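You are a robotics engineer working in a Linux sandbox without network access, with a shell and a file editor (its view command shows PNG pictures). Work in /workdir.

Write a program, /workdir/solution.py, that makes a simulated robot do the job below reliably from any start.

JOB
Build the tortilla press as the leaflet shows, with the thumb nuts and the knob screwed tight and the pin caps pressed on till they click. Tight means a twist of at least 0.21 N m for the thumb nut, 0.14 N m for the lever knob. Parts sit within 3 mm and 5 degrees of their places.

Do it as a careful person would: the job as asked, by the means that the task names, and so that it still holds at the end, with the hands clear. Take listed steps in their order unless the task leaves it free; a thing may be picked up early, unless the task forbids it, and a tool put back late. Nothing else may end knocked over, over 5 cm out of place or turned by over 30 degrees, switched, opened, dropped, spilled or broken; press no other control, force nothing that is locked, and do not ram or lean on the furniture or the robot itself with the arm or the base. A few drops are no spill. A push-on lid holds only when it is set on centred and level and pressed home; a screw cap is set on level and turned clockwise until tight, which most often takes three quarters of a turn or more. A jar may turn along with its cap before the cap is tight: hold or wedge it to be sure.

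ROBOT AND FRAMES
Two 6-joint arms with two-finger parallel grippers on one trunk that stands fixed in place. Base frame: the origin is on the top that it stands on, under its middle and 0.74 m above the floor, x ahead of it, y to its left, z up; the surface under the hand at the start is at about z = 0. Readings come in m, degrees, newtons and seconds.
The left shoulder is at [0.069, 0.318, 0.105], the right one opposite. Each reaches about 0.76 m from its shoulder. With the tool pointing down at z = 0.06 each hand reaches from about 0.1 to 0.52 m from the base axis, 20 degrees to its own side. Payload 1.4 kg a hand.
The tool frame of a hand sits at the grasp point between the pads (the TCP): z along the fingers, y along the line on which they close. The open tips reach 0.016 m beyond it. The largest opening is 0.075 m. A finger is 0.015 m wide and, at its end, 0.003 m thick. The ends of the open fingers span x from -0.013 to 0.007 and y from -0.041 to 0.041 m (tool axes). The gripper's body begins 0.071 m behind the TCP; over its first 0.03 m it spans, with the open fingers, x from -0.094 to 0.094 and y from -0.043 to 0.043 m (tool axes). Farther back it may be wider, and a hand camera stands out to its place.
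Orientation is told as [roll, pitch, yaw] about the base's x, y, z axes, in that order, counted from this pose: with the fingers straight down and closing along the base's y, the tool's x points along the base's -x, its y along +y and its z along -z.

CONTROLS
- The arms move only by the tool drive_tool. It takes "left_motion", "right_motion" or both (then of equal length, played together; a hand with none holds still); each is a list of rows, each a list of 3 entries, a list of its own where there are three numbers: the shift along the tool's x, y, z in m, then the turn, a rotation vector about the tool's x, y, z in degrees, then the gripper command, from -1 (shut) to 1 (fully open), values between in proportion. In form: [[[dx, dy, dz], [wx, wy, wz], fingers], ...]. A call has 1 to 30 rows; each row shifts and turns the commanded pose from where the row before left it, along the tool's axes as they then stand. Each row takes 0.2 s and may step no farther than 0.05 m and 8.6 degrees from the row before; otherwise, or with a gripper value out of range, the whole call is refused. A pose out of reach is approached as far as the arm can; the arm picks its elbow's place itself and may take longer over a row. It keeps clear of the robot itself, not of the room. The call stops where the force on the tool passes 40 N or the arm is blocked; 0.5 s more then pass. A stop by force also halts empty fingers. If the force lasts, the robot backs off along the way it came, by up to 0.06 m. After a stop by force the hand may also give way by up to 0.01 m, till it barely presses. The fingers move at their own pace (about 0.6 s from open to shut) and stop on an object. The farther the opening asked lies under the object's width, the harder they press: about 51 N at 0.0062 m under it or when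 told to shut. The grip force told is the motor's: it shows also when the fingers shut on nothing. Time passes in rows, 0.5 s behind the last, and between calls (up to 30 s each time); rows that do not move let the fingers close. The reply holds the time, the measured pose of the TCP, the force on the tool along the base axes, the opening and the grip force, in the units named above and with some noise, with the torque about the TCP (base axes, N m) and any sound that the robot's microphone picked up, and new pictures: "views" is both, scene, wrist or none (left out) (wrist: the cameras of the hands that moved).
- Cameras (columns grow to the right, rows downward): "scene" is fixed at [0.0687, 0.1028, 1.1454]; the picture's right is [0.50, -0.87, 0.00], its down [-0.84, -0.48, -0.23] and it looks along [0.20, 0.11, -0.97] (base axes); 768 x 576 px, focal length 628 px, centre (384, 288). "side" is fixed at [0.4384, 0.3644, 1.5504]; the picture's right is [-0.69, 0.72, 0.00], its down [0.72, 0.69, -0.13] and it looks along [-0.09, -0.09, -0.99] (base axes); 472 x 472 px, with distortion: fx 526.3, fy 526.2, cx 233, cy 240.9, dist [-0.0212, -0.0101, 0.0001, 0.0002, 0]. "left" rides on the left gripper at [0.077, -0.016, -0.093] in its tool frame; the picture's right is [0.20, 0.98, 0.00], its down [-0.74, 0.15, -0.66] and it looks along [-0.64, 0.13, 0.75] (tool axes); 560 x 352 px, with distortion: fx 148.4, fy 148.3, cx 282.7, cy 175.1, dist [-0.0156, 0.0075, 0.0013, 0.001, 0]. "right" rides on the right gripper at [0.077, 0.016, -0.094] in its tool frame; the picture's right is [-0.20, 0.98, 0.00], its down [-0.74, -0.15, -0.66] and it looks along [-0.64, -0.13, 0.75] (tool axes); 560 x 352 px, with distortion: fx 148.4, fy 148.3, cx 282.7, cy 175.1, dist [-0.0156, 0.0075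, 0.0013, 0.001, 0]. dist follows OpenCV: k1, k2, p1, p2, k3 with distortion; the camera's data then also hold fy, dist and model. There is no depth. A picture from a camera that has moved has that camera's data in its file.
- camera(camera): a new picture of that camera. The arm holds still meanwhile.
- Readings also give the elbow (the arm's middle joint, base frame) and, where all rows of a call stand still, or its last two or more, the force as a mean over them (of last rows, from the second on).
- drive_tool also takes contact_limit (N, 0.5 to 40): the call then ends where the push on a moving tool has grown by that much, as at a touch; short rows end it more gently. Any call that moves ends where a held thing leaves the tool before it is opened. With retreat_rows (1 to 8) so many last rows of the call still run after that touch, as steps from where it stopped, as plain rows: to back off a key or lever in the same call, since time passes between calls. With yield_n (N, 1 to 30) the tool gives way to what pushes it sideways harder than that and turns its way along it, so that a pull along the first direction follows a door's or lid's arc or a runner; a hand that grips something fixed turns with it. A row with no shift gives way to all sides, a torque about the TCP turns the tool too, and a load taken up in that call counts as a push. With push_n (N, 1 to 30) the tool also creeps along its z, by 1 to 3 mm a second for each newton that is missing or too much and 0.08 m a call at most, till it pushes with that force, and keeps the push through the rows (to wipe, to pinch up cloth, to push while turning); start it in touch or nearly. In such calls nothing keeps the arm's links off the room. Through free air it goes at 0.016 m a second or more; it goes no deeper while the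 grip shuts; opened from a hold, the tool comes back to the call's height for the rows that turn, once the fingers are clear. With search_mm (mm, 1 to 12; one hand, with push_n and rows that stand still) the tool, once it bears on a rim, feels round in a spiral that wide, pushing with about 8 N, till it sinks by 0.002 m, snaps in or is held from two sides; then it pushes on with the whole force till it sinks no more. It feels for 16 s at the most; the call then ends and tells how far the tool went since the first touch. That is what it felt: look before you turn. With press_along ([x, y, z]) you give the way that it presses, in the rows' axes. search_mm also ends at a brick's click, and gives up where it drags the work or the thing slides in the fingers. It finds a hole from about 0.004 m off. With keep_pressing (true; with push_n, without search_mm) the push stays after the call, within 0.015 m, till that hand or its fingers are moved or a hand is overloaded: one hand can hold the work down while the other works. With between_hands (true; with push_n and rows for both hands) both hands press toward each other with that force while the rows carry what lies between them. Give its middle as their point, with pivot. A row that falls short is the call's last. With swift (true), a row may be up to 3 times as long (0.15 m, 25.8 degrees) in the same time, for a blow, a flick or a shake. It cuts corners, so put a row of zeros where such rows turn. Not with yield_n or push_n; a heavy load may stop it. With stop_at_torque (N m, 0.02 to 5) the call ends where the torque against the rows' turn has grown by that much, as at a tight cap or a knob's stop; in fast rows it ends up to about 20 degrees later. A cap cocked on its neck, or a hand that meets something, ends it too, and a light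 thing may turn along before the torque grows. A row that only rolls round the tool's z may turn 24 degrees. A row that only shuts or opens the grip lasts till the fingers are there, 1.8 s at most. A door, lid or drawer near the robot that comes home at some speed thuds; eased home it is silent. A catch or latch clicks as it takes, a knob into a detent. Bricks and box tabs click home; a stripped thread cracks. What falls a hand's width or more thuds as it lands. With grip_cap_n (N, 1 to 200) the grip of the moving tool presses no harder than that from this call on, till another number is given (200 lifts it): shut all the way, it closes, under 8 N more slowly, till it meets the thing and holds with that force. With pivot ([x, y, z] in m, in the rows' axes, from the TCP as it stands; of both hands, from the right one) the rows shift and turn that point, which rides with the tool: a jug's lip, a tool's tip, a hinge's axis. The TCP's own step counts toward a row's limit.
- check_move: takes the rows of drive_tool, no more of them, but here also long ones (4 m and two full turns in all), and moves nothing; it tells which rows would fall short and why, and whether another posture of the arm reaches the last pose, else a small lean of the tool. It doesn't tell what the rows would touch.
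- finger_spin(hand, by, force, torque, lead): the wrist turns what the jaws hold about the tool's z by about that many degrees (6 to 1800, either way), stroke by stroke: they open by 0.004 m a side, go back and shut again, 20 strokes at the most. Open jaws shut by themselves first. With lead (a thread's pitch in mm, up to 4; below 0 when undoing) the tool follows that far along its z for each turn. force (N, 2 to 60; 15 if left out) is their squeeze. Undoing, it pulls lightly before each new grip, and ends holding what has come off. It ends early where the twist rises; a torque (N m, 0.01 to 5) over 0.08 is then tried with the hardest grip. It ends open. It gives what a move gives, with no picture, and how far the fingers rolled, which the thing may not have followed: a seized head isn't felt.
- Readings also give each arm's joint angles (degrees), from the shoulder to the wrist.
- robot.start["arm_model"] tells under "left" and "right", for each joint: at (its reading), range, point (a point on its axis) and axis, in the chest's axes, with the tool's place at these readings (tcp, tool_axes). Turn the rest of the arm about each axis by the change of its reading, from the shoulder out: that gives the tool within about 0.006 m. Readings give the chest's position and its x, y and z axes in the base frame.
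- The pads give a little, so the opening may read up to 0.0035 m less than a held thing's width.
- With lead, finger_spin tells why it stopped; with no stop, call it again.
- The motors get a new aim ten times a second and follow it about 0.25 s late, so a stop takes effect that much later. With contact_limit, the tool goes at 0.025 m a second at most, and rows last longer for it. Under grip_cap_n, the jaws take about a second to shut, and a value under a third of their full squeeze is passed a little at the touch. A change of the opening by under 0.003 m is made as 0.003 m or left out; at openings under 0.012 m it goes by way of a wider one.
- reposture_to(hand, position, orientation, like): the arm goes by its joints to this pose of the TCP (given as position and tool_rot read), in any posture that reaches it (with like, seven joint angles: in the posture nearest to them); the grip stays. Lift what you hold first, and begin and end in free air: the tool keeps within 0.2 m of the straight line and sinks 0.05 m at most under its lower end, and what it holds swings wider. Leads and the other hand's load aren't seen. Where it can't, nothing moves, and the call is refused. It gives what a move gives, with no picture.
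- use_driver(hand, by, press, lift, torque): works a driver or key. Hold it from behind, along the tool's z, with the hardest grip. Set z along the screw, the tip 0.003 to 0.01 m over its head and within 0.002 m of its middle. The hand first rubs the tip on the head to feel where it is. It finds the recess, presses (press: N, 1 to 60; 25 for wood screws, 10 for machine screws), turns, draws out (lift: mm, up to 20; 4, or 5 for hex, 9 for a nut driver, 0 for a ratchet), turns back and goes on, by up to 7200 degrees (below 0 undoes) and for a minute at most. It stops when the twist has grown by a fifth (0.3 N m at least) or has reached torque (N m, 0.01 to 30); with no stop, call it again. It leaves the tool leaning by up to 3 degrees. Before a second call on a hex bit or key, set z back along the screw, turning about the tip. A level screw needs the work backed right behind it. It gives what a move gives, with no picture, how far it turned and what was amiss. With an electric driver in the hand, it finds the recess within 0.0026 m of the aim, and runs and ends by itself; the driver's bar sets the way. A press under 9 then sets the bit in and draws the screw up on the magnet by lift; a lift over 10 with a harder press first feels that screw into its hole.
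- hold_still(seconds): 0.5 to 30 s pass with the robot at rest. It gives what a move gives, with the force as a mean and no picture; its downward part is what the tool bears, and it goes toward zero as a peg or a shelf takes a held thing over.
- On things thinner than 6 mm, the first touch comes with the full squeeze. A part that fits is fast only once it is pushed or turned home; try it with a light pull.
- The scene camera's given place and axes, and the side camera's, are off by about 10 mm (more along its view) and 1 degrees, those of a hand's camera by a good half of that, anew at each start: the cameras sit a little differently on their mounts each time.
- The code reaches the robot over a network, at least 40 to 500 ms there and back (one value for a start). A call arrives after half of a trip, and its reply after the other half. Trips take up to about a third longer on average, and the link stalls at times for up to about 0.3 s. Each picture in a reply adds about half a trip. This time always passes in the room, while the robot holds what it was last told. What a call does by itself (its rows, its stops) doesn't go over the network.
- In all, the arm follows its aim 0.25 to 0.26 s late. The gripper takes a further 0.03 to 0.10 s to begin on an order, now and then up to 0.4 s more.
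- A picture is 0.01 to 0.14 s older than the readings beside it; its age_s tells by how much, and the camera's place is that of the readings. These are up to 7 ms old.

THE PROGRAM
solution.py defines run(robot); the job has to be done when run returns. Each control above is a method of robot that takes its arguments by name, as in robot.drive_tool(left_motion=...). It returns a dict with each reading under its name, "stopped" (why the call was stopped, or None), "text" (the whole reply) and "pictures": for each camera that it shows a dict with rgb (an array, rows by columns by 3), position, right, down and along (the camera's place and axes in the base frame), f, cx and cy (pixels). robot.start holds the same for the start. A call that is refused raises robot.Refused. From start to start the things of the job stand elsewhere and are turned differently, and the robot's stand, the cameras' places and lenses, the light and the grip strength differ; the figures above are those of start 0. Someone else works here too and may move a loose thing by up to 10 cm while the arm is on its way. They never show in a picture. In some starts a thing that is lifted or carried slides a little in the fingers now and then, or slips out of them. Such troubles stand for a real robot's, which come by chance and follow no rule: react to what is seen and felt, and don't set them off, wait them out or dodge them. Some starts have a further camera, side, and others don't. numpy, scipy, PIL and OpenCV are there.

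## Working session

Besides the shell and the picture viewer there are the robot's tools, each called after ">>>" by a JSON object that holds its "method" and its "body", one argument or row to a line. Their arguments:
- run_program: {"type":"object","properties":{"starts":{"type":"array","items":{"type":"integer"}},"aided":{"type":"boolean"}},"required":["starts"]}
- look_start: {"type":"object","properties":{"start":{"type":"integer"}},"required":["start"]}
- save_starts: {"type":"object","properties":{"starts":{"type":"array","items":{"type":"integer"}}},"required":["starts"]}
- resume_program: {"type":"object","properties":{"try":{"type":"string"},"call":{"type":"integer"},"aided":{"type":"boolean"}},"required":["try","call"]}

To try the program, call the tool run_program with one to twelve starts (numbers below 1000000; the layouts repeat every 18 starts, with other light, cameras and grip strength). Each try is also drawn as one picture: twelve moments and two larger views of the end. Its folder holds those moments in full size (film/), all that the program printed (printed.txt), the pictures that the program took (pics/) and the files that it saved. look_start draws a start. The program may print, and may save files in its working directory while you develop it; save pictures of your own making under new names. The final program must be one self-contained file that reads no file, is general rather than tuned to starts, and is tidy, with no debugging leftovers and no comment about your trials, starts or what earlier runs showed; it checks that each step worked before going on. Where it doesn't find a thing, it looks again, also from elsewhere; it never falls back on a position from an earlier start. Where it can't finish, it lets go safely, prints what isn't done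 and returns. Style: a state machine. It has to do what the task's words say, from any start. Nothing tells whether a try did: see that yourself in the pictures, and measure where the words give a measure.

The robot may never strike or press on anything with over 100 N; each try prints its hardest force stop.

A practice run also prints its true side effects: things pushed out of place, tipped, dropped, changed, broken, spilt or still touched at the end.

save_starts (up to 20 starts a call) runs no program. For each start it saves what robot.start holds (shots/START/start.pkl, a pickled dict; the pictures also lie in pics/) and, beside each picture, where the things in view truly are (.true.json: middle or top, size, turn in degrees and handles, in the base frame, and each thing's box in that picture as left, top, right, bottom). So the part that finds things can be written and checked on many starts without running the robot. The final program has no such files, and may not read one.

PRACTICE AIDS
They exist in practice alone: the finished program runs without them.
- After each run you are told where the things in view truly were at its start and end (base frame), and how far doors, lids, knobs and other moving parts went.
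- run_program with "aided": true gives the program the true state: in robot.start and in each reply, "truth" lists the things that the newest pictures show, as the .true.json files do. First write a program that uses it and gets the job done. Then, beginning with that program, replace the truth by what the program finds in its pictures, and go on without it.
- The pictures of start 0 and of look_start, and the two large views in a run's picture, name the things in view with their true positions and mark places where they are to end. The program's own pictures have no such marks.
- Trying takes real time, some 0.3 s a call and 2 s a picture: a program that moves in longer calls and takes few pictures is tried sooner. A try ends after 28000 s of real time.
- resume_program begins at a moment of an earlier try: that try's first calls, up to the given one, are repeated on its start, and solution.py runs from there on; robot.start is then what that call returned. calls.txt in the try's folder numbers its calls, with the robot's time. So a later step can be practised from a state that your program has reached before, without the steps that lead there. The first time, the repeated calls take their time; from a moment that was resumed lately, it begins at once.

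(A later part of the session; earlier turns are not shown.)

```bash
cd /workdir; cat src/s1_math.py src/s2_shapes.py
```

```text
"""Builds the tortilla press with two arms.

The parts are found in the pictures by fitting edge models of them. One Kalman filter holds the
places of the parts together with the errors of the arms and cameras. A planner picks hands, grips
and paths, and a state machine goes through the leaflet's steps, checking each one.

Lengths are in m and angles in degrees, but the part drawings are in mm and twists hold radians.
"""
import itertools
from collections import namedtuple

import cv2
import numpy as np
from scipy.spatial import cKDTree
from scipy.spatial.transform import Rotation

MM = 0.001
DEG = np.pi / 180
X, Y, Z = np.eye(3)


class Trouble(Exception):
    """A step did not go as planned."""


# ---------------------------------------------------------------------------------------------
# Poses
# ---------------------------------------------------------------------------------------------

def norm(v):
    return np.linalg.norm(v, axis=-1)


def unit(v):
    return v / np.maximum(norm(v), 1e-12)[..., None]


def grid(*axes):
    return np.stack(np.meshgrid(*axes, indexing="ij"), -1).reshape(-1, len(axes))


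def pose(R=None, p=(0, 0, 0)):
    T = np.eye(4)
    if R is not None:
        T[:3, :3] = R
    T[:3, 3] = p
    return T


def shift(x=0.0, y=0.0, z=0.0):
    return pose(None, (x, y, z))


def turn(axis, degrees):
    """Poses turned about axis number 0, 1 or 2; takes one angle or an array of them."""
    a = np.radians(degrees)
    i, j = (axis + 1) % 3, (axis + 2) % 3
    T = np.zeros(np.shape(a) + (4, 4))
    T[..., axis, axis] = T[..., 3, 3] = 1
    T[..., i, i] = T[..., j, j] = np.cos(a)
    T[..., j, i] = np.sin(a)
    T[..., i, j] = -T[..., j, i]
    return T


def inv(T):
    U = np.zeros_like(T)
    U[..., :3, :3] = np.swapaxes(T[..., :3, :3], -1, -2)
    U[..., :3, 3] = -(U[..., :3, :3] @ T[..., :3, 3:])[..., 0]
    U[..., 3, 3] = 1
    return U


def apply(T, points):
    """Moves a point or a list of points by a pose, or by each of a stack of poses."""
    points = np.asarray(points, float)
    origin = T[..., :3, 3] if points.ndim == 1 else T[..., None, :3, 3]
    return points @ np.swapaxes(T[..., :3, :3], -1, -2) + origin


def twist(d):
    """The pose of a shift and a rotation vector; takes one or a stack."""
    d = np.asarray(d, float)
    if d.ndim == 1:
        return pose(cv2.Rodrigues(d[3:])[0], d[:3])
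    T = np.tile(np.eye(4), (len(d), 1, 1))
    T[:, :3, :3] = Rotation.from_rotvec(d[:, 3:]).as_matrix()
    T[:, :3, 3] = d[:, :3]
    return T


def untwist(T):
    return np.r_[T[:3, 3], Rotation.from_matrix(T[:3, :3]).as_rotvec()]


def adjoint(T):
    R, (x, y, z) = T[:3, :3], T[:3, 3]
    A = np.zeros((6, 6))
    A[:3, :3] = A[3:, 3:] = R
    A[:3, 3:] = np.array([[0, -z, y], [z, 0, -x], [-y, x, 0]]) @ R
    return A


def between(A, B, shares):
    """Poses on the straight way from A to B."""
    return A @ twist(np.outer(shares, untwist(inv(A) @ B)))


def apart(A, B):
    """The distance and the angle between two poses."""
    d = untwist(inv(A) @ B)
    return norm(d[:3]), norm(d[3:]) / DEG


def heading(T):
    return np.degrees(np.arctan2(T[1, 0], T[0, 0]))


def spread(mm, degrees):
    """The covariance of a twist from its deviations, each one number or three."""
    return np.diag(np.r_[np.ones(3) * mm * MM, np.ones(3) * degrees * DEG] ** 2)


# ---------------------------------------------------------------------------------------------
# Part drawings (mm). x runs from the lever bracket to the hinge, y along the pins, z up.
# ---------------------------------------------------------------------------------------------

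SMOOTH, CREASE, LINE = 0, 1, 2
AXES = {"z": [0, 1, 2], "y": [1, 2, 0]}


def ring(outline, level, axis="z"):
    """A flat outline set at a level: (x, y) points along z, or (z, x) points along y."""
    return np.c_[outline, np.full(len(outline), level)][:, AXES[axis]]


def disc(radius, centre=(0, 0), corners=24):
    a = (np.arange(corners) + 0.5) * 2 * np.pi / corners
    return np.c_[np.cos(a), np.sin(a)] * radius * 2 / (1 + np.cos(np.pi / corners)) + centre


def octagon(across):
    points = disc(1, corners=8)
    return points / points.max() * across / 2


def oblong(u0, u1, v0, v1, radius=0):
    corners = ((u1, v1, -1, -1), (u0, v1, 1, -1), (u0, v0, 1, 1), (u1, v0, -1, 1))
    points = []
    for k, ((u, v, su, sv), r) in enumerate(zip(corners, np.broadcast_to(radius, 4))):
        a = np.radians(90 * k + np.linspace(0, 90, 5 if r else 1))
        points += list(np.c_[u + r * (su + np.cos(a)), v + r * (sv + np.sin(a))])
    return np.array(points)


class Shape:
    """Convex solids, with points sampled along their edges and a box round each."""

    def __init__(self, step=1.5):
        self.step = step
        self.samples, self.solids, self.boxes, self.hulls = [], [], [], []

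    def edges(self, starts, ends, faces_a, faces_b, kinds):
        kinds = np.broadcast_to(kinds, len(starts))
        for a, b, face_a, face_b, kind in zip(starts, ends, faces_a, faces_b, kinds):
            length = norm(b - a)
            count = max(1, round(length / self.step))
            shares = (np.arange(count)[:, None] + 0.5) / count
            common = np.r_[(b - a) / length, face_a, face_b, kind, length / count * MM]
            self.samples.append(np.c_[(a + (b - a) * shares) * MM, np.tile(common, (count, 1))])
        return self

    def loft(self, rings, sharp=40, unseen=(), rounding=0.0):
        """A solid through rings of points; those numbered in unseen show no edge."""
        G = np.array(rings, float)
        H = np.roll(G, -1, 1)
        centre = G.mean((0, 1))
        sides = unit(np.cross(H[1:] - G[:-1], G[1:] - H[:-1]))
        outward = (G[1:] + H[1:] + G[:-1] + H[:-1]) / 4 - centre
        sides *= np.sign((outward * sides).sum((1, 2)))[:, None, None]
        ends = [unit(np.cross(G[i] - G[i].mean(0), H[i] - G[i].mean(0)).sum(0)) for i in (0, -1)]
        ends = [e * np.sign(e @ (G[i].mean(0) - centre)) for e, i in zip(ends, (0, -1))]
        faces = [np.broadcast_to(ends[0], G[0].shape), *sides, np.broadcast_to(ends[1], G[0].shape)]
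        runs = [(G[i], H[i], faces[i], faces[i + 1]) for i in range(len(G)) if i not in unseen]
        runs += [(G[i], G[i + 1], side, np.roll(side, 1, 0)) for i, side in enumerate(sides)]
        for a, b, face_a, face_b in runs:
            creased = (face_a * face_b).sum(1) < np.cos(sharp * DEG)
            self.edges(a, b, face_a, face_b, creased * CREASE)
        hull = G.reshape(-1, 3) * MM
        normals = np.vstack([sides.reshape(-1, 3), ends])
        low, high = hull.min(0), hull.max(0)
        middle = (low + high) / 2
        self.solids.append((normals, (hull @ normals.T).max(0), middle, norm(hull - middle).max()))
        self.boxes.append((middle, (high - low) / 2, rounding * MM))
        self.hulls.append(hull)
        return self

    def prism(self, outline, a, b, axis="z", **options):
        return self.loft([ring(outline, a, axis), ring(outline, b, axis)], **options)

    def lathe(self, profile, centre=(0, 0), axis="z", **options):
        rounding = max(r for r, _ in profile) if axis == "z" else 0
        rings = [ring(disc(r, centre), level, axis) for r, level in profile]
        return self.loft(rings, rounding=rounding, **options)

    def circle(self, radius, centre, level, facing, axis="z", kind=CREASE, corners=24):
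        """The rim of a hole, or a drawn line, on a flat face."""
        G = ring(disc(radius, centre, corners), level, axis)
        face = ring(np.zeros((corners, 2)), facing, axis)
        return self.edges(G, np.roll(G, -1, 0), face, face, kind)

    def done(self):
        table = np.vstack(self.samples)
        self.points, self.tangents, self.faces_a, self.faces_b = np.split(table[:, :12], 4, 1)
        self.kinds, self.lengths = table[:, 12:].T
        self.low, self.high = self.points.min(0), self.points.max(0)
        self.middle = (self.low + self.high) / 2
        self.radius = norm(self.points - self.middle).max()
        cells = np.round(self.points / min(0.014, self.radius / 2))
        self.skeleton = self.points[np.unique(cells, axis=0, return_index=True)[1]]
        return self

    def facing(self, eye):
        """Which samples lie on an outline or a crease as seen from eye."""
        sight = eye - self.points
        a, b = (sight * self.faces_a).sum(1) > 0, (sight * self.faces_b).sum(1) > 0
        return np.flatnonzero((a != b) | (a & (self.kinds != SMOOTH)))

    def hides(self, eye, points, grow=-0.2 * MM):
        """Which points the solids, grown a little, hide from eye."""
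        far = norm(points - eye)
        rays = (points - eye) / far[:, None]
        hidden = np.zeros(len(points), bool)
        for normals, offsets, middle, radius in self.solids:
            along = rays @ (middle - eye)
            passing = ((middle - eye) ** 2).sum() - along ** 2 < (radius + 2 * abs(grow)) ** 2
            i = np.flatnonzero(passing & (along - radius < far) & ~hidden)
            if len(i):
                rate = rays[i] @ normals.T
                at = (offsets + grow - normals @ eye) / np.where(np.abs(rate) < 1e-9, 1e-9, rate)
                enter = np.maximum(np.where(rate < 0, at, -1).max(1), 0)
                hidden[i] = enter < np.minimum(np.where(rate >= 0, at, 9).min(1), far[i] - 0.3 * MM)
        return hidden


BOARD_TOP, STUD_TOP, FOOT = 24.1, 40.0, 3.0
FORK_X, FORK_STUD_Y, FORK_HOLE_Z = -117.6, 57.0, 77.2
HINGE_X, HINGE_STUD_Y, HINGE_HOLE_Z = 118.9, 67.8, 35.2
EAR_INSIDE, EAR_OUTSIDE, EAR_ABOVE_HOLE = 14.9, 18.7, 12.8
PLATE_HOLE_X, RIB_TOP, PEGS_X, PEG_TOP = 118.0, 48.4, -9.9, 60.1
PAD_TOP = 16.0
LEVER_HOLE_X, LEVER_HOLE_Z, LEVER_TOP, LEVER_STUD_X, LEVER_STUD_TOP = -110.0, 10.7, 21.1, 108.5, 32.1
SHANK, PIN_HEAD, CAP_LENGTH = 52.3, 16.9, 17.3
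STUDS = [(x, side * y) for x, y in ((FORK_X, FORK_STUD_Y), (HINGE_X, HINGE_STUD_Y))
         for side in (1, -1)]


def stud(shape, centre, bottom, top, radius=2.9):
    return shape.lathe([(radius, bottom), (radius, top - 1), (radius - 0.8, top)], centre, sharp=95)


def draw_base():
    shape = Shape(2.5).prism(oblong(-144.6, 144.6, -94.7, 94.7, 2.6), -0.6, BOARD_TOP)
    shape.circle(82.3, (1, 0), BOARD_TOP, 1, kind=LINE, corners=96)
    for centre in STUDS:
        stud(shape, centre, BOARD_TOP, STUD_TOP)
    return shape


def draw_bracket(reach, stud_y, hole_z):
    shape = Shape().prism(oblong(-18, 18, -reach, reach, 5.2), -0.3, FOOT)
    ear = oblong(FOOT, hole_z + EAR_ABOVE_HOLE, -13.7, 13.7, (4.6, 0, 0, 4.6))
    for side in (-1, 1):
        shape.circle(3.9, (0, side * stud_y), FOOT, 1)
        shape.prism(ear, side * EAR_INSIDE, side * EAR_OUTSIDE, "y")
        shape.circle(4.8, (hole_z, 0), side * EAR_INSIDE, -side, "y")
        shape.circle(4.8, (hole_z, 0), side * EAR_OUTSIDE, side, "y")
    return shape


def draw_plate():
    shape = Shape(2).prism(oblong(-90, 90, -90, 90, 12), -0.3, 15.9, rounding=12)
    shape.prism(oblong(16.8, RIB_TOP, -74.8, 132, (4, 4, 0, 4)), -14, 14, "y")
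    for side in (-1, 1):
        shape.circle(4.3, (35, PLATE_HOLE_X), side * 14, side, "y")
        stud(shape, (PEGS_X + side * 25, 0), RIB_TOP, PEG_TOP, 3.75)
    return shape


def draw_lever():
    shape = Shape().prism(oblong(-0.3, LEVER_TOP, -123.2, 123.2, 4.5), -13.9, 13.9, "y")
    for side in (-1, 1):
        shape.circle(4.3, (LEVER_HOLE_Z, LEVER_HOLE_X), side * 13.9, side, "y")
    return stud(shape, (LEVER_STUD_X, 0), LEVER_TOP, LEVER_STUD_TOP)


def draw_pad():
    shape = Shape().prism(oblong(-40, 40, -14, 14, 5), -0.3, PAD_TOP, rounding=5)
    return shape.circle(4.65, (-25, 0), PAD_TOP, 1).circle(4.65, (25, 0), PAD_TOP, 1)


def draw_nut():
    shape = Shape().lathe([(13.6, 4.1), (13.6, 13.2)]).lathe([(9.3, 0), (9.3, 4.1)])
    return shape.circle(3, (0, 0), 13.7, 1, corners=12)


def draw_knob():
    head = [(17.55, 15.4), (17.55, 27.4), (16.5, 29.5), (9.3, 32.5), (1, 33.5)]
    return Shape().lathe([(10.9, 0), (10.9, 15.4)]).lathe(head, sharp=70)


def draw_pin():
    """Its origin lies under the head; the shank points along -y."""
    shape = Shape().prism(octagon(21.4), 0, PIN_HEAD, "y")
    return shape.lathe([(3.9, 0), (3.9, -45), (2.2, -SHANK)], axis="y")


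def draw_cap():
    """Its origin lies in the mouth, which faces +y."""
    return Shape().prism(octagon(21.9), -CAP_LENGTH, 0, "y").circle(5.2, (0, 0), 0, 1, "y")


def draw_rest():
    shape = Shape().prism(oblong(-45, 45, -12, 12), -0.3, 7, unseen=(1,))
    for a, b in ((-45, -34.3), (-25.7, 25.7), (34.3, 45)):
        shape.prism(oblong(a, b, -12, 12), 7, 11.8, unseen=(0,))
    return shape


SHAPES = {
    "base": draw_base().done(),
    "fork": draw_bracket(73, FORK_STUD_Y, FORK_HOLE_Z).done(),
    "hinge": draw_bracket(83.9, HINGE_STUD_Y, HINGE_HOLE_Z).done(),
    "plate": draw_plate().done(),
    "lever": draw_lever().done(),
    "pad": draw_pad().done(),
    "nut": draw_nut().done(),
    "knob": draw_knob().done(),
    "pin": draw_pin().done(),
    "cap": draw_cap().done(),
    "rest": draw_rest().done(),
}

# The lines of the two fingers that a hand's camera sees, with y counted outward from the pad.
FINGER_LINES = {
    "carrier": ([(5.8, 2.8, 15.8), (6.35, 7.35, -12.3), (5.85, 23.3, -49), (5.1, 24.2, -68)],
                [(5.8, 2.8, 15.8), (3.6, 0.5, 15.9), (-6.7, -0.2, 13), (-59.4, 3.2, -44.1)]),
    "runner": ([(5.8, 2.4, 15.8), (6.05, 7.4, -12.5), (6.3, 24.8, -54.5), (6.4, 24.75, -62.1)],
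               [(5.8, 2.4, 15.8), (4.1, 0.2, 15.9), (-9, -0.2, 13), (-57.3, 2.5, -43.8)]),
}
FINGER_SECTIONS = ((16, 2.6, -7), (-12, 7.5, -30), (-51, 24, -64), (-72, 24.5, -80))


def draw_finger_lines(side, opening):
    shape = Shape()
    for name, outward in (("carrier", side), ("runner", -side)):
        for line in FINGER_LINES[name]:
            points = (np.array(line) + Y * opening / MM / 2) * (1, outward, 1)
            front = np.tile(X, (len(points) - 1, 1))
            shape.edges(points[:-1], points[1:], front, front, CREASE)
    return shape.done()


def draw_finger(outward):
    shape = Shape(20)
    rings = [[(6.2, 0, z), (6.2, outward * thick, z), (back, outward * thick * 0.6, z), (back, 0, z)]
             for z, thick, back in FINGER_SECTIONS]
    for i in range(len(rings) - 1):
        shape.loft(rings[i:i + 2])
    return shape.prism(oblong(-12, 6.5, *sorted((outward * 24, -outward * 38))), -77, -65).done()


FINGERS = {outward: draw_finger(outward) for outward in (-1, 1)}
PALM = Shape(20).prism(oblong(-87, 6.5, -46, 46), -100, -73).lathe([(32, -200), (32, -100)], (-44, 0))
PALM.done()
```

```bash
cd /workdir; cat src/s3_vision.py src/s4_belief.py src/s5_arm.py
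```

```text
# ---------------------------------------------------------------------------------------------
# Pictures, and fitting a shape's edges to one
# ---------------------------------------------------------------------------------------------

PIXEL_CENTRE = np.array([-0.35, -0.31])
OPPONENT_COLOURS = np.array([[0.33, 0.34, 0.33], [0.7, 0, -0.7], [-0.4, 0.8, -0.4]], np.float32)
FIT_ROUNDS = ((6, (3, 2)), (4, (1.5, 1, 1)), (2.5, (0.8, 0.7)))
Fit = namedtuple("Fit", "offset information score size")


class Picture:
    def __init__(self, data):
        self.rgb = data["rgb"]
        self.size = np.array(self.rgb.shape[1::-1])
        self.focal = np.array([data["f"], data.get("fy", data["f"])])
        self.centre = np.array([data["cx"], data["cy"]]) + PIXEL_CENTRE
        self.distortion = np.array(data.get("dist", np.zeros(5)), float)
        axes = np.array([data["right"], data["down"], data["along"]]).T
        self.stated_pose = pose(Rotation.from_matrix(axes).as_matrix(), data["position"])
        self.colours = cv2.GaussianBlur(self.rgb.astype(np.float32) @ OPPONENT_COLOURS.T, (0, 0), 0.6)
        self.maps = {}

    def project(self, points):
        """The pixels of points given in the camera's frame."""
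        depth = np.maximum(points[..., 2], 1e-3)
        x, y = (np.clip(points[..., i] / depth, -2.6, 2.6) for i in (0, 1))
        k1, k2, p1, p2, k3 = self.distortion.tolist()
        r2 = x * x + y * y
        scale = 1 + r2 * (k1 + r2 * (k2 + r2 * k3)) + 2 * p1 * y + 2 * p2 * x
        return np.stack([x * scale + p2 * r2, y * scale + p1 * r2], -1) * self.focal + self.centre

    def rays(self, pixels):
        ideal = (np.asarray(pixels, float) - self.centre) / self.focal
        rays = np.c_[ideal, np.ones(len(ideal))]
        for _ in range(5):
            rays[:, :2] += (pixels - self.project(rays)) / self.focal * 0.8
        return rays

    def shows(self, points, pixels, border=3):
        inside = (pixels > border) & (pixels < self.size - 1 - border)
        return inside[..., 0] & inside[..., 1] & (points[..., 2] > 0.02)

    def across(self, points, tangents):
        """Unit normals, in the picture, of edges through points."""
        along = unit(self.project(points + tangents * 1e-4) - self.project(points))
        return np.stack([-along[..., 1], along[..., 0]], -1)

    def motion(self, points, normals):
        """How far each edge point moves along its normal for a twist in the camera's frame."""
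        pixels = self.project(points)
        pull = np.stack([((self.project(points + axis * 1e-5) - pixels) * normals).sum(1) / 1e-5
                         for axis in (X, Y, Z)], 1)
        return np.c_[pull, np.cross(points, pull)]

    def outline(self, shape, T, hidden, gap=1.5):
        """The samples of a shape at T that can be seen, about gap pixels apart, with weights."""
        eye = inv(T)[:3, 3]
        chosen = shape.facing(eye)
        points = apply(T, shape.points[chosen])
        pixels = self.project(points)
        ahead = self.project(points + shape.tangents[chosen] @ T[:3, :3].T * 1e-4)
        spans = norm(ahead - pixels) * shape.lengths[chosen] / 1e-4 * self.shows(points, pixels)
        keep = np.diff(np.floor(np.r_[0, np.cumsum(spans)] / gap)) > 0
        keep[keep] = ~shape.hides(eye, shape.points[chosen[keep]])
        keep[keep] = ~hidden(points[keep])
        return chosen[keep], np.clip(spans[keep] / gap, 1, 2)

    def edge_peaks(self, pixels, normals, is_line, reach):
        """Offsets and strengths of the four clearest edges on each normal."""
        steps = np.arange(-reach - 1.5, reach + 1.51, 0.5)
        middle = pixels[:, None] + normals[:, None] * steps[:, None]
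        aside = np.c_[normals[:, 1], -normals[:, 0]][:, None]
        a, b, c = (cv2.remap(self.colours, (middle + k * aside).astype(np.float32), None,
                             cv2.INTER_CUBIC, borderMode=cv2.BORDER_REPLICATE) for k in (-1, 0, 1))
        profile = (a + b + c) / 3
        step = norm(profile[:, 4:] - profile[:, :-4]) / 2 + norm(profile[:, 3:-1] - profile[:, 1:-3])
        dip = 2 * (profile[:, 4:, 0] + profile[:, :-4, 0] - 2 * profile[:, 2:-2, 0])
        response = np.where(is_line[:, None], dip, step)
        before, here, after = response[:, :-2], response[:, 1:-1], response[:, 2:]
        strength = np.maximum(here - 1.5 * norm(c - a)[:, 3:-3] - 4, 0) * (here > before) * (here >= after)
        bend = np.maximum(2 * here - before - after, 1e-6)
        offsets = steps[3:-3] + np.clip(0.25 * (after - before) / bend, -0.5, 0.5)
        best = np.argsort(-strength, axis=1)[:, :4]
        return np.take_along_axis(offsets, best, 1), np.take_along_axis(strength, best, 1)

    def edge_maps(self, blur):
        """For eight directions, how near each pixel is to an edge running that way."""
        if blur not in self.maps:
            gx, gy = (cv2.Sobel(self.colours, cv2.CV_32F, *d) / 8 for d in ((1, 0), (0, 1)))
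            xx, xy, yy = (cv2.GaussianBlur((a * b).sum(2), (0, 0), 0.8)
                          for a, b in ((gx, gx), (gx, gy), (gy, gy)))
            width = 2 * (blur // 2) + 1
            maps = []
            for angle in np.arange(8) * np.pi / 4:
                power = (xx - yy) * float(np.cos(angle)) + 2 * xy * float(np.sin(angle)) - 0.4 * (xx + yy)
                edge = np.maximum(np.sqrt(np.maximum(power, 0) / 0.6) - 1.5, 0)
                edge /= edge + 6
                near = cv2.GaussianBlur(cv2.dilate(edge, np.ones((width, width))), (0, 0), blur * 0.6)
                maps.append(near - 0.7 * cv2.blur(edge, (6 * width + 1, 6 * width + 1)))
            self.maps[blur] = np.array(maps)
        return self.maps[blur]

    def rough_scores(self, points, tangents, poses, blur):
        """How well edge points meet the picture's edges under each of many poses."""
        maps, scores = self.edge_maps(blur), []
        for some in np.array_split(poses, 1 + len(poses) * len(points) // 40000):
            placed = apply(some, points)
            pixels = self.project(placed)
            along = self.project(placed + tangents @ np.swapaxes(some[:, :3, :3], 1, 2) * 1e-4) - pixels
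            direction = np.rint(np.arctan2(along[..., 0], -along[..., 1]) / np.pi * 8).astype(int) % 8
            shown = self.shows(placed, pixels, 1)
            cells = np.rint(pixels).astype(int) * shown[..., None]
            scores.append((maps[direction, cells[..., 1], cells[..., 0]] * shown).mean(1))
        return np.concatenate(scores)


def match_edges(offsets, strengths, expected, sigma):
    """For each point, the miss to its likeliest edge and how good that match is."""
    misses = offsets - expected[:, None]
    quality = strengths / (strengths + 20) * np.exp(-0.5 * (misses / sigma) ** 2)
    best = quality.argmax(1)[:, None]
    return np.take_along_axis(misses, best, 1)[:, 0], np.take_along_axis(quality, best, 1)[:, 0]


def refine(picture, shape, T, prior, hidden, offset):
    """Pulls the shape, at T @ twist(offset) in the camera's frame, onto the picture's edges."""
    stiffness = np.linalg.inv(prior)
    for reach, sigmas in FIT_ROUNDS:
        U = T @ twist(offset)
        chosen, weights = picture.outline(shape, U, hidden)
        if len(chosen) < 8:
            return None
        points = apply(U, shape.points[chosen])
        pixels = picture.project(points)
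        normals = picture.across(points, shape.tangents[chosen] @ U[:3, :3].T)
        motion = picture.motion(points, normals) @ adjoint(U)
        motion[:, :3] = motion[:, :3] @ twist(offset)[:3, :3].T
        pairs = cKDTree(pixels).query_pairs(3.0, output_type="ndarray")
        a, b = pairs.T
        beside = np.abs(((pixels[a] - pixels[b]) * normals[a]).sum(1)) > 0.5
        crowded = np.unique(pairs[beside & (np.abs((normals[a] * normals[b]).sum(1)) > 0.92)])
        weights[crowded] *= 0.2
        peaks = picture.edge_peaks(pixels, normals, shape.kinds[chosen] == LINE, reach)
        step = np.zeros(6)
        for sigma in np.repeat(sigmas, 2):
            misses, quality = match_edges(*peaks, motion @ step, sigma)
            trust = weights * quality / max(sigma, 1) ** 2 / (1 + weights.sum() / 600)
            information = motion.T @ (motion * trust[:, None])
            step += np.linalg.solve(information + stiffness,
                                    motion.T @ (trust * misses) - stiffness @ (offset + step))
        offset = offset + step
    quality = match_edges(*peaks, motion @ step, 0.8)[1]
    return Fit(offset, information, weights @ quality / weights.sum(), weights.sum())


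def first_guesses(picture, shape, T, prior, hidden):
    """Offsets to refine from: where the prior is wide, the best of a grid laid over it."""
    chosen = picture.outline(shape, T, hidden, gap=3)[0]
    if len(chosen) < 5:
        return []
    chosen = chosen[::1 + len(chosen) // 90]
    points = apply(T, shape.points[chosen])
    motion = picture.motion(points, picture.across(points, shape.tangents[chosen] @ T[:3, :3].T))
    root = np.linalg.cholesky(prior)
    _, pixels, axes = np.linalg.svd(motion @ adjoint(T) @ root / np.sqrt(len(chosen)), False)
    if pixels[0] < 1.5:
        return [np.zeros(6)]
    for blur in (2, 3, 4, 6, 8, 12):
        counts = np.floor(3.2 * pixels / blur / 0.9).astype(int)
        if np.prod(2 * counts + 1) < 9000:
            break
    trials = grid(*(np.arange(-n, n + 1) * 0.9 * blur / max(p, 1e-3) for n, p in zip(counts, pixels)))
    trials = trials[norm(trials) < 3.8]
    offsets = trials @ axes @ root.T
    scores = picture.rough_scores(shape.points[chosen], shape.tangents[chosen], T @ twist(offsets), blur)
    scores -= 0.003 * norm(trials) ** 2
    guesses = []
    while len(guesses) < 3 and scores.max() > -1:
        best = scores.argmax()
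        guesses.append(offsets[best])
        scores[norm((trials - trials[best]) * pixels) < 2 * blur] = -9
    return guesses


def fit_shape(picture, shape, T, prior, hidden):
    """The best fit of a shape near T, or None where too little of it is in view."""
    guesses = first_guesses(picture, shape, T, prior, hidden)
    fits = [refine(picture, shape, T, prior, hidden, guess) for guess in guesses]
    return max(filter(None, fits), default=None,
               key=lambda fit: fit.score - 0.004 * fit.offset @ np.linalg.solve(prior, fit.offset))


# ---------------------------------------------------------------------------------------------
# What is believed: a tree of frames under one Kalman filter
# ---------------------------------------------------------------------------------------------

class Belief:
    def __init__(self):
        self.frames = []
        self.covariance = np.zeros((0, 0))

    def add(self, frame, covariance):
        """Makes room for a frame's errors and tells where they stand in the state."""
        old = len(self.covariance)
        self.covariance = np.pad(self.covariance, (0, len(covariance)))
        self.covariance[old:, old:] = covariance
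        self.frames.append(frame)
        return slice(old, old + len(covariance))

    def relation(self, viewer, frame):
        """The pose of frame in viewer, its Jacobian by the state, and its covariance."""
        T = inv(viewer.pose) @ frame.pose
        A = frame.jacobian() - adjoint(inv(T)) @ viewer.jacobian()
        return T, A, A @ self.covariance @ A.T + spread(0.1, 0.04)

    def absorb(self, viewer, frame, offset, information):
        """Takes in a fit of frame as seen from viewer."""
        T, A, before = self.relation(viewer, frame)
        gain = np.linalg.solve(before, A @ self.covariance).T
        after = np.linalg.inv(np.linalg.inv(before) + information)
        goal = T @ twist(A @ gain @ offset)
        for _ in range(2):
            errors = gain @ offset
            for each in self.frames:
                each.correct(errors[each.span])
            offset = untwist(inv(frame.pose) @ viewer.pose @ goal)
        self.covariance -= gain @ (before - after) @ gain.T
        self.covariance = (self.covariance + self.covariance.T) / 2


class Frame:
    """A frame whose pose in its parent, or in the room, is estimated."""

    def __init__(self, belief, parent, local, covariance):
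        self.belief, self.parent, self.local = belief, parent, local
        self.span = belief.add(self, covariance)

    @property
    def pose(self):
        return self.local if self.parent is None else self.parent.pose @ self.local

    def own_jacobian(self):
        return np.eye(6)

    def jacobian(self):
        if self.parent is None:
            J = np.zeros((6, len(self.belief.covariance)))
        else:
            J = adjoint(inv(self.local)) @ self.parent.jacobian()
        J[:, self.span] += self.own_jacobian()
        return J

    def correct(self, error):
        self.local = self.local @ twist(error)

    def blur(self, covariance, keep=1.0):
        """Keeps a share of the frame's present error and adds a fresh one."""
        P = self.belief.covariance
        P[self.span] *= keep
        P[:, self.span] *= keep
        P[self.span, self.span] += covariance

    def put(self, parent, local, covariance):
        """Sets the frame anew, forgetting where it was."""
        self.parent, self.local = parent, local
        self.blur(covariance, keep=0)

    def hand_to(self, parent):
        """Changes the parent and keeps the pose."""
        J, T = self.jacobian(), self.pose
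        self.parent, self.local = parent, T if parent is None else inv(parent.pose) @ T
        if parent is not None:
            J -= adjoint(inv(self.local)) @ parent.jacobian()
        P = self.belief.covariance
        P[self.span] = J @ P
        P[:, self.span] = P @ J.T


class Thing(Frame):
    def __init__(self, belief, kind, local, covariance):
        super().__init__(belief, None, local, covariance)
        self.kind = kind

    @property
    def shape(self):
        return SHAPES[self.kind]

    @property
    def centre(self):
        return apply(self.pose, self.shape.middle)


# ---------------------------------------------------------------------------------------------
# The arms. Joint angles are the six that move, counted alike for both arms.
# ---------------------------------------------------------------------------------------------

SIDES = {"left": 1, "right": -1}
DOWN = np.diag([-1.0, 1.0, -1.0, 1.0])
JOINT_AXES = (2, 1, 1, 1, 2, 0)
LINKS = (shift(), shift(0.02), shift(z=0.264), shift(0.245, 0, 0.06), shift(0.074), shift())
FLANGE = shift(0.1663, 0, -0.044) @ turn(1, 90)
UPPER_ARM, FOREARM, FOREARM_ANGLE = 0.264, np.hypot(0.245, 0.06), np.arctan2(0.06, 0.245)
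LINK_MASSES = ((1, (0, 0, 0.132), 1.2), (2, (0.12, 0, 0.05), 0.9), (3, (0.06, 0, 0.04), 0.45),
               (4, (0.02, 0, 0), 0.35), (6, (-0.035, 0, -0.1), 0.7))
SAG_PER_NM = np.array([0, 0.05, 0.05, 0.45, 0.9, 0.2])
SWIVEL_PLAY = 0.11
CAMERA_AXES = np.array([[0.2024, 0.9793, 0], [-0.7387, 0.1523, -0.6566], [-0.643, 0.1324, 0.7544]])
FULL_OPENING = 0.075
PART_MASSES = {"plate": 0.5, "lever": 0.12, "fork": 0.15, "hinge": 0.12}

# Balls that cover the arm, as (x, y, z, radius) in a link's frame, and those of one finger (mm).
LINK_BALLS = {
    1: [(0, 0, z, 0.05) for z in (0.06, 0.12, 0.18, 0.23)],
    2: [(0, 0, 0, 0.06), (0, 0, 0.055, 0.055)] + [(x, 0, 0.06, 0.045) for x in (0.06, 0.11, 0.16, 0.21)],
    3: [(0, 0, 0, 0.048), (0.03, 0, 0.06, 0.038), (0.074, 0, 0.04, 0.04), (0.074, 0, 0.075, 0.043)],
}
FINGER_BALLS = np.array([
    (x, r, z, r) for z, r, back, count in ((14.4, 1.5, -6.5, 3), (8, 2.1, -11.5, 4), (2, 2.6, -17, 4),
                                           (-5, 3.2, -23.5, 4), (-13, 4, -31, 4), (-23, 6, -41, 4),
                                           (-34, 8.5, -52, 3), (-47, 12, -66, 3), (-62, 12.7, -80, 3))
    for x in np.linspace(back + r, 6.2 - r, count)]) * MM
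PALM_BALLS = np.array(
    [(x, y, -86, 16) for x in (-72, -51, -30, -9) for y in (-31, -10, 10, 31)]
    + [(x, y, z, 4) for x in (-85, 4) for y in (-44, 44) for z in (-75, -97)]
    + [(-44, 0, z, 34) for z in (-110, -135, -160, -185)]) * MM


def chain(q):
    """The frames of the six links and of the tool in the arm's foot; q may be a stack."""
    q = np.asarray(q, float)
    frames, T = [], np.eye(4)
    for i, (link, axis) in enumerate(zip(LINKS, JOINT_AXES)):
        T = T @ link @ turn(axis, q[..., i])
        frames.append(T)
    return frames + [T @ FLANGE]


def shoulder_and_elbow(out, up):
    """The two angles (radians) that bring the forearm's end there; NaN where it is too far."""
    far = np.hypot(out, up)
    with np.errstate(invalid="ignore"):
        shoulder = np.arccos((UPPER_ARM ** 2 + far ** 2 - FOREARM ** 2) / (2 * UPPER_ARM * far))
        elbow = np.arccos((UPPER_ARM ** 2 + FOREARM ** 2 - far ** 2) / (2 * UPPER_ARM * FOREARM))
    return np.arctan2(out, up) - shoulder, np.pi / 2 - elbow + FOREARM_ANGLE


def unchain(T):
    """The joint angles for tool poses given in the arm's foot."""
    wrist = T @ inv(FLANGE)
    x, y, z = np.moveaxis(wrist[..., :3, 3], -1, 0)
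    swivel = np.arctan2(y, x)
    M = turn(2, -swivel / DEG) @ wrist
    pitch = np.arctan2(-M[..., 2, 0], M[..., 0, 0])
    pitch = np.where(pitch < -np.pi / 2, pitch + 2 * np.pi, pitch)
    shoulder, elbow = shoulder_and_elbow(np.hypot(x, y) - 0.02 - 0.074 * np.cos(pitch),
                                         z + 0.074 * np.sin(pitch))
    return np.stack([swivel, shoulder, elbow, pitch - shoulder - elbow,
                     np.arcsin(np.clip(M[..., 1, 0], -1, 1)),
                     np.arctan2(-M[..., 1, 2], M[..., 1, 1])], -1) / DEG


def body_jacobian(q):
    """The tool's twist, in its own axes, for a degree of each joint."""
    *links, tool = chain(q)
    columns = [adjoint(inv(tool) @ link)[:, 3 + axis] for link, axis in zip(links, JOINT_AXES)]
    return np.array(columns).T * DEG


def gravity_torques(q, load):
    frames = chain(q)
    torques = np.zeros(np.shape(q))
    for link, centre, mass in LINK_MASSES + ((6, (0, 0, 0.02), load),):
        point = apply(frames[link], centre)
        for joint in range(1, min(link + 1, 6)):
            lever, axis = point - frames[joint][..., :3, 3], frames[joint][..., :3, JOINT_AXES[joint]]
            torques[..., joint] += 9.81 * mass * (lever[..., 0] * axis[..., 1] - lever[..., 1] * axis[..., 0])
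    return torques


class Joints(Frame):
    """The tool in the arm's foot: the read angles plus their offsets, sag and gear play."""

    def __init__(self, belief, foot, q):
        self.offsets, self.sag = np.zeros(6), SAG_PER_NM.copy()
        self.q, self.play, self.load = q, 0.0, 0.0
        deviations = np.r_[0.5, 1, 1.5, 2.5, 2, 3.5, SAG_PER_NM * 0.3 + 0.005]
        super().__init__(belief, foot, None, np.diag(deviations ** 2))
        self.move_to(q)

    def bend(self, q):
        return self.offsets + self.sag * gravity_torques(q, self.load) + np.eye(6)[0] * self.play

    def own_jacobian(self):
        J = body_jacobian(self.q + self.bend(self.q))
        return np.c_[J, J * gravity_torques(self.q, self.load)]

    def correct(self, error):
        self.offsets, self.sag = self.offsets + error[:6], self.sag + error[6:]
        self.move_to(self.q)

    def move_to(self, q):
        self.play = np.clip(self.play - (q[0] - self.q[0]), -SWIVEL_PLAY, SWIVEL_PLAY)
        self.q = q
        self.local = chain(q + self.bend(q))[-1]


class Arm:
    def __init__(self, belief, name, reply):
        self.name, self.side = name, SIDES[name]
        self.mount = shift(0.06, 0.3 * self.side, 0.105)
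        self.low = np.array([-160.5 - 12.5 * self.side, -88, -68, -88, -88, -118])
        self.high = np.array([160.5 - 12.5 * self.side, 118, 85, 88, 88, 118])
        self.aim = self.read_angles(reply)
        self.foot = Frame(belief, None, self.mount, spread((7, 7, 3), (0.7, 0.7, 0.5)))
        self.joints = Joints(belief, self.foot, self.aim)
        self.tool = Frame(belief, self.joints, shift(), spread((0.2, 0.2, 0.4), 0.08))
        self.hand = Frame(belief, self.tool, shift(), spread(0.4, 0.12))
        axes = CAMERA_AXES * np.array([[self.side, 1, 1], [1, self.side, 1], [1, self.side, 1]])
        seat = pose(Rotation.from_matrix(axes.T).as_matrix(), (0.0777, -0.016 * self.side, -0.0943))
        self.camera = Frame(belief, self.hand, seat, spread((3.5, 4.5, 9), 0.4))
        self.opening = self.width = reply[name + "_width"]
        self.held = None
        self.aim_known = False

    @property
    def q(self):
        return self.joints.q

    def read_angles(self, reply):
        roll, pitch, yaw = reply[self.name + "_tool_rot"]
        T = shift(*reply[self.name + "_position"]) @ turn(2, yaw) @ turn(1, pitch) @ turn(0, roll) @ DOWN
        q = unchain(inv(self.mount) @ T)
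        if not np.isfinite(q).all():
            a, s = reply[self.name + "_joint angles"], -self.side
            q = np.array([s * a[0], a[1], a[3] - 90, a[4], -s * (a[5] - 90), s * a[6]])
        return q

    def take_reading(self, reply):
        q = self.read_angles(reply)
        moved = np.abs(q - self.q)
        self.width = reply[self.name + "_width"]
        self.joints.move_to(q)
        if moved.max() > 0.12:
            keep = np.exp(-moved.max() / 15 - 0.03)
            swivel = body_jacobian(q)[:, 0] * min(moved[0], 0.06)
            self.hand.local = twist(untwist(self.hand.local) * keep)
            self.hand.blur(spread(0.4, 0.12) * (1 - keep ** 2) + np.outer(swivel, swivel) * keep, keep)

    def as_read(self, q):
        """The tool pose that the robot reads, and is told, for joint angles."""
        return self.mount @ chain(q)[-1]

    def frames(self, q):
        """Where the links and the hand truly are at read joint angles."""
        frames = [self.foot.pose @ T for T in chain(q + self.joints.bend(q))]
        return frames[:-1] + [frames[-1] @ self.tool.local @ self.hand.local]

    def solve(self, T):
        """The read joint angles that put the hand truly at T; NaN where it is out of reach."""
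        true = unchain(inv(self.foot.pose) @ T @ inv(self.tool.local @ self.hand.local))
        return true - self.joints.bend(true - self.joints.offsets)

    def slack(self, q):
        """How many degrees the joints stay inside their limits."""
        return np.nan_to_num(np.minimum(q - self.low, self.high - q).min(-1), nan=-99)

    def hand_balls(self, opening):
        lens = self.camera.local[:3, 3] - self.camera.local[:3, 2] * 0.011
        stalk = [np.r_[lens + share * ((-0.044, 0, -0.12) - lens), 0.009] for share in (0.22, 0.4, 0.58)]
        finger = FINGER_BALLS + (0, opening / 2, 0, 0)
        return np.vstack([finger, finger * (1, -1, 1, 1), PALM_BALLS, np.r_[lens, 0.024], stalk])

    def balls(self, q, opening):
        """Centres and radii of the balls that cover the arm; the links' come first."""
        frames = self.frames(q)
        groups = [(frames[i], np.array(balls)) for i, balls in LINK_BALLS.items()]
        groups.append((frames[-1], self.hand_balls(opening)))
        return (np.concatenate([apply(T, balls[:, :3]) for T, balls in groups], -2),
                np.concatenate([balls[:, 3] for _, balls in groups]))
```

View /workdir/start0/pics/000_scene.png

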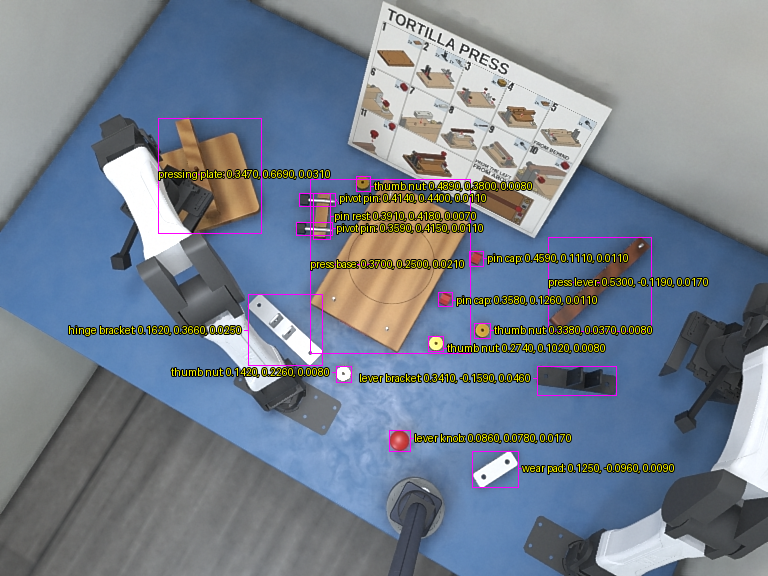

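```bash
cd /workdir; cat dev/lib0.py dev/viz.py dev/exp_base.py dev/t_lf.py; cat solution.py | tail -60; ls shots/0 shots/0/pics
```

```text
import os,pickle,json,sys,time
for _f in ('kin.py','geo.py','parts_p.py'): exec(open('/workdir/dev/'+_f).read())
from viz import *
np.set_printoptions(precision=4,suppress=True,linewidth=170)
if os.path.exists('/workdir/dev/par.json'):
    for k,v in json.load(open('/workdir/dev/par.json')).items(): PAR[k].update({a:b for a,b in v.items() if a in PAR[k]})
def pk(n): return n.strip('+-')
FN={'right':['carrier-','runner+'],'left':['runner-','carrier+']}
SH={n:build(n,PAR[pk(n)]) for n in list(PAR)[:-2]+FN['left']+FN['right']}
RC={'right':np.array([[-0.2017,0.9794,0],[-0.7387,-0.1523,-0.6566],[-0.643,-0.1324,0.7544]]).T,'left':np.array([[0.2030,0.9792,0],[-0.7387,0.1523,-0.6566],[-0.643,0.1324,0.7544]]).T}
MOUNT={h:pose(Rotation.from_matrix(RC[h]).as_matrix(),(0.0775,-0.016*SIDE[h],-0.0935)) for h in SIDE}
def meas(r,h): return pose(rpy2R(r[h+'_tool_rot']),r[h+'_position'])
def truth_pose(t):
    n=t['name'];c=np.array(t['centre']);y=t['yaw']
    key,dy,off={'press base':('base',90,0),'hinge bracket':('hinge',90,0),'lever bracket':('fork',90,0),'pressing plate':('plate',90,0),'press lever':('lever',90,0),'wear pad':('pad',0,0),'thumb nut':('nut',0,0),'lever knob':('knob',0,0),'pin cap':('cap',0,0),'pivot pin':('pin',0,0),'pin rest':('rest',90,0)}[n]
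    if key=='pin': dy=-34
    if key=='cap': dy=30
    R=rz(y+dy); p=c-R@SH[key].middle
    p[2]=0.011 if key in('pin','cap') else 0
    return key,pose(R,p)
def draw(im,pic,shape,T,others=(),k=1,col=(0,255,0),o=(0,0)):
    i,w=pic.outline(shape,T,others,gap=1.5/k*2)
    for u in pic.project(apply(T,shape.P[i])): cv2.circle(im,(int(round(((u[0]-o[0]+.5)*k-.5)*8)),int(round(((u[1]-o[1]+.5)*k-.5)*8))),5,col,-1,cv2.LINE_AA,3)
exec(open('/workdir/dev/fit.py').read())
def fit_mount(pic,h,w,X0=None):
    shapes=[SH[n] for n in FN[h]]; cov=np.diag(np.r_[0.005,0.005,0.01,[0.012]*3]**2)
    poses=lambda d:[inv(MOUNT[h]@twist(d))@f for f in fingers(w)]
    if X0 is None:
        X=[];Tn=[];W=[]
        for s,T in zip(shapes,poses(np.zeros(6))):
            i,ww=pic.outline(s,T,gap=3); X.append(apply(T,s.P[i]));Tn.append(s.Tn[i]@T[:3,:3].T);W.append(ww)
        G=grid(np.arange(-8,9,1.6)/1000,np.arange(-8,9,1.6)/1000,np.arange(-30,26,2)/1000,[0],[0],[0])
        sc=edge_score(pic,np.vstack(X),np.vstack(Tn),np.concatenate(W),twists(-G),3); starts=G[np.argsort(-sc)[:3]]
    else: starts=[untwist(inv(MOUNT[h])@X0)]
    F=max((refine(pic,shapes,poses,cov,lambda d:hand_blockers(MOUNT[h]@twist(d),w,with_fingers=False),s) for s in starts),key=lambda F:F.score)
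    F.X=MOUNT[h]@twist(F.d); return F

def shape_jac(n,keys):
    out={}
    for k in keys:
        for eps in (1e-3,-1e-3):
            s=build(n,{**PAR[pk(n)],k:PAR[pk(n)][k]+eps})
            if s.P.shape==SH[n].P.shape and np.abs(s.P-SH[n].P).max()<1e-4: out[k]=(s.P-SH[n].P)/eps; break
    return out
def save_par(): json.dump(PAR,open('/workdir/dev/par.json','w'))
def rebuild():
    for n in SH: SH[n]=build(n,PAR[pk(n)])
import cv2,numpy as np
def zoom(im,x0,y0,x1,y1,k,gamma=1.0,grid=20):
    c=cv2.resize(im[y0:y1,x0:x1],None,fx=k,fy=k,interpolation=cv2.INTER_CUBIC)
    if gamma!=1: c=(255*(c/255.)**gamma).astype(np.uint8)
    if grid:
        for x in range((x0//grid+1)*grid,x1,grid):
            X=int((x-x0+.5)*k-.5); cv2.line(c,(X,0),(X,8),(0,255,255),1); cv2.putText(c,str(x),(X-12,20),0,0.4,(0,255,255),1)
            for y in range((y0//grid+1)*grid,y1,grid): cv2.circle(c,(X,int((y-y0+.5)*k-.5)),1,(0,255,255),-1)
        for y in range((y0//grid+1)*grid,y1,grid):
            Y=int((y-y0+.5)*k-.5); cv2.line(c,(0,Y),(8,Y),(0,255,255),1); cv2.putText(c,str(y),(10,Y+4),0,0.4,(0,255,255),1)
    return c
def tile(ims,n):
    H=max(i.shape[0] for i in ims);W=max(i.shape[1] for i in ims)
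    ims=[cv2.copyMakeBorder(i,0,H-i.shape[0],0,W-i.shape[1],cv2.BORDER_CONSTANT) for i in ims]
    while len(ims)%n: ims.append(ims[0]*0)
    return np.vstack([np.hstack(ims[i:i+n]) for i in range(0,len(ims),n)])
import pickle,time
np.set_printoptions(precision=4,suppress=True,linewidth=170)
LOG=[]
def meas(r,h): return pose(rpy2R(r[h+'_tool_rot']),r[h+'_position'])
def rows_to(A,B,g,ds=0.045,da=8.0,n=None):
    w=rotvec(A[:3,:3].T@B[:3,:3]); d=B[:3,3]-A[:3,3]
    n=n or max(1,int(np.ceil(max(np.linalg.norm(d)/ds,np.degrees(np.linalg.norm(w))/da))))
    rows=[]
    for i in range(n):
        R=A[:3,:3]@rot(w*i/n)
        rows.append([(R.T@d/n).tolist(),np.degrees(w/n).tolist(),g])
    return rows
class X:
    def __init__(s,robot):
        s.robot=robot; s.r=robot.start; s.g={'left':1,'right':1}; LOG.append(('start',{},robot.start))
    def call(s,name,**kw):
        try: r=getattr(s.robot,name)(**kw)
        except s.robot.Refused as e:
            print('REFUSED',name,e); return None
        LOG.append((name,kw,r))
        if 'left_position' in r: s.r=r
        return r
    def show(s,h,tag=''):
        r=s.r; print(tag,'t',r['t'],h,r[h+'_position'],r[h+'_tool_rot'],'F',r[h+'_wrist_force'],'M',r[h+'_wrist_torque'],'w',r[h+'_width'],r[h+'_finger_force'],r['stopped'])
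    def rel(s,h,rows,**kw): return s.call('drive_tool',**{h+'_motion':rows},**kw)
    def go(s,h,T,g=None,ds=0.045,**kw):
        if g is not None: s.g[h]=g
        rows=rows_to(meas(s.r,h),T,s.g[h],ds=ds)
        while rows:
            r=s.rel(h,rows[:30],**kw); rows=rows[30:]
        return r
    def pic(s,c): return s.call('camera',camera=c)
    def save(s): pickle.dump(LOG,open('log.pkl','wb'))
from lib0 import *
O=pickle.load(open('cams2.pkl','rb'))
LF={}
for o in O:
    for t in o['r']['truth']:
        if 'leaflet' in t['name']: LF[o['s']]=t
print(LF)
def board(t,tilt=27):
    return pose(rz(t['yaw']+90),t['centre'])@pose(None,(-0.0965,0,-t['centre'][2]))@pose(ry(tilt))
B=Shape(4).prism(oblong(0,3,-210,210),0,297).done()
pole=Shape(3).lathe([(50,0),(50,12)]).lathe([(15,12),(15,600)]).done()
foot=Shape(3).prism(oblong(-36,36,-100,100),0,10).lathe([(45,10),(45,60)]).done()
ims=[]
def vis(o,p):
    X=apply(inv(o['C']),[p]); u=Picture.project(PP,X)[0]; return X[0,2]>0.05 and 20<u[0]<540 and 20<u[1]<240 and not(200<u[0]<400 and u[1]>170), np.linalg.norm(X)
PP=Picture(O[0]['pic'])
for p,n in ((lambda o:np.array(LF[o['s']]['centre'])-[0.05,0,0.05],2),(lambda o:(0,0,0.03),2),(lambda o:(0.06,0.3*SIDE[o['h']],0.03),2)):
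    c=sorted([(vis(o,p(o))[1],i) for i,o in enumerate(O) if vis(o,p(o))[0]])
    for _,i in c[:n*3:3]:
        o=O[i]; pic=Picture(o['pic']); im=zoom(pic.rgb,0,0,560,352,1.6,0.7,0); V=inv(o['C'])
        draw(im,pic,B,V@board(LF[o['s']]),k=1.6); draw(im,pic,pole,V,k=1.6)
        for y in (0.3,-0.3): draw(im,pic,foot,V@pose(None,(0.06,y,0)),k=1.6)
        ims.append(im)
cv2.imwrite('../tmp/a.png',tile(ims,2)[...,::-1])
    x=r-0.074*np.cos(ph); z=W[2]+0.074*np.sin(ph)
    a,b=0.264,np.hypot(0.245,0.06); d=np.hypot(x,z)
    if d>a+b-1e-6 or d<0.03: return None
    q2=np.arctan2(x,z)-np.arccos((a*a+d*d-b*b)/(2*a*d))
    q3=np.pi/2-np.arccos((a*a+b*b-d*d)/(2*a*b))+np.arctan2(0.06,0.245)
    return np.degrees([q1,q2,q3,ph-q2-q3,q5,q6])
def margin(h,T):
    q=ik(h,T)
    if q is None: return -99
    return min((q-LO[h]).min(),(HI[h]-q).min(),q[2]+76.2-10)
import pickle,time
np.set_printoptions(precision=4,suppress=True,linewidth=170)
LOG=[]
def meas(r,h): return pose(rpy2R(r[h+'_tool_rot']),r[h+'_position'])
def rows_to(A,B,g,ds=0.045,da=8.0,n=None):
    w=rotvec(A[:3,:3].T@B[:3,:3]); d=B[:3,3]-A[:3,3]
    n=n or max(1,int(np.ceil(max(np.linalg.norm(d)/ds,np.degrees(np.linalg.norm(w))/da))))
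    rows=[]
    for i in range(n):
        R=A[:3,:3]@rot(w*i/n)
        rows.append([(R.T@d/n).tolist(),np.degrees(w/n).tolist(),g])
    return rows
class X:
    def __init__(s,robot):
        s.robot=robot; s.r=robot.start; s.g={'left':1,'right':1}; LOG.append(('start',{},robot.start))
    def call(s,name,**kw):
        try: r=getattr(s.robot,name)(**kw)
        except s.robot.Refused as e:
            print('REFUSED',name,e); return None
        LOG.append((name,kw,r))
        if 'left_position' in r: s.r=r
        return r
    def show(s,h,tag=''):
        r=s.r; print(tag,'t',r['t'],h,r[h+'_position'],r[h+'_tool_rot'],'F',r[h+'_wrist_force'],'M',r[h+'_wrist_torque'],'w',r[h+'_width'],r[h+'_finger_force'],r['stopped'])
    def rel(s,h,rows,**kw): return s.call('drive_tool',**{h+'_motion':rows},**kw)
    def go(s,h,T,g=None,ds=0.045,**kw):
        if g is not None: s.g[h]=g
        rows=rows_to(meas(s.r,h),T,s.g[h],ds=ds)
        while rows:
            r=s.rel(h,rows[:30],**kw); rows=rows[30:]
        return r
    def pic(s,c): return s.call('camera',camera=c)
    def save(s): pickle.dump(LOG,open('log.pkl','wb'))
def run(robot):
    x=X(robot); h='right'; q0=np.array([30,20,0,65,5,30.]); T=fk(h,q0); rng=np.random.default_rng(0)
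    x.call('reposture_to',hand=h,position=T[:3,3].tolist(),orientation=R2rpy(T[:3,:3]).tolist()); aim=T.copy(); out=[]
    def go(Ts,tag):
        nonlocal aim
        rows=[]
        for U in Ts: rows+=rows_to(aim,U,1); aim=U
        x.rel(h,rows); out.append((tag,aim,meas(x.r,h),canon(h,x.r[h+'_joint angles'])))
    sh=lambda d:pose(None,np.array(d)/1000)
    for ax in range(3):
        for k in list(range(1,13))+list(range(11,-1,-1)): go([sh(np.eye(3)[ax]*0.35*k)@T],f'ax{ax}')
    for i in range(8):
        go([sh(rng.normal(0,12,3))@T],'away'); go([T],'back')
        go([fk(h,q0+a*np.array([.5,.8,.5,1,1,1])) for a in (0.7,-0.6,0.5,-0.4,0.3,-0.2,0.1,0)],'dither')
    for i in range(8):
        go([sh(rng.normal(0,12,3))@T],'away'); go([sh([0,0,6])@T]+[sh([0,0,6-k])@T for k in range(1,7)],'slow')
    pickle.dump(out,open('out.pkl','wb'))
shots/0:
pics
start.pkl

shots/0/pics:
000_left.json
000_left.png
000_left.true.json
000_right.json
000_right.png
000_right.true.json
000_scene.json
000_scene.png
000_scene.true.json
000_side.json
000_side.png
000_side.true.json
```

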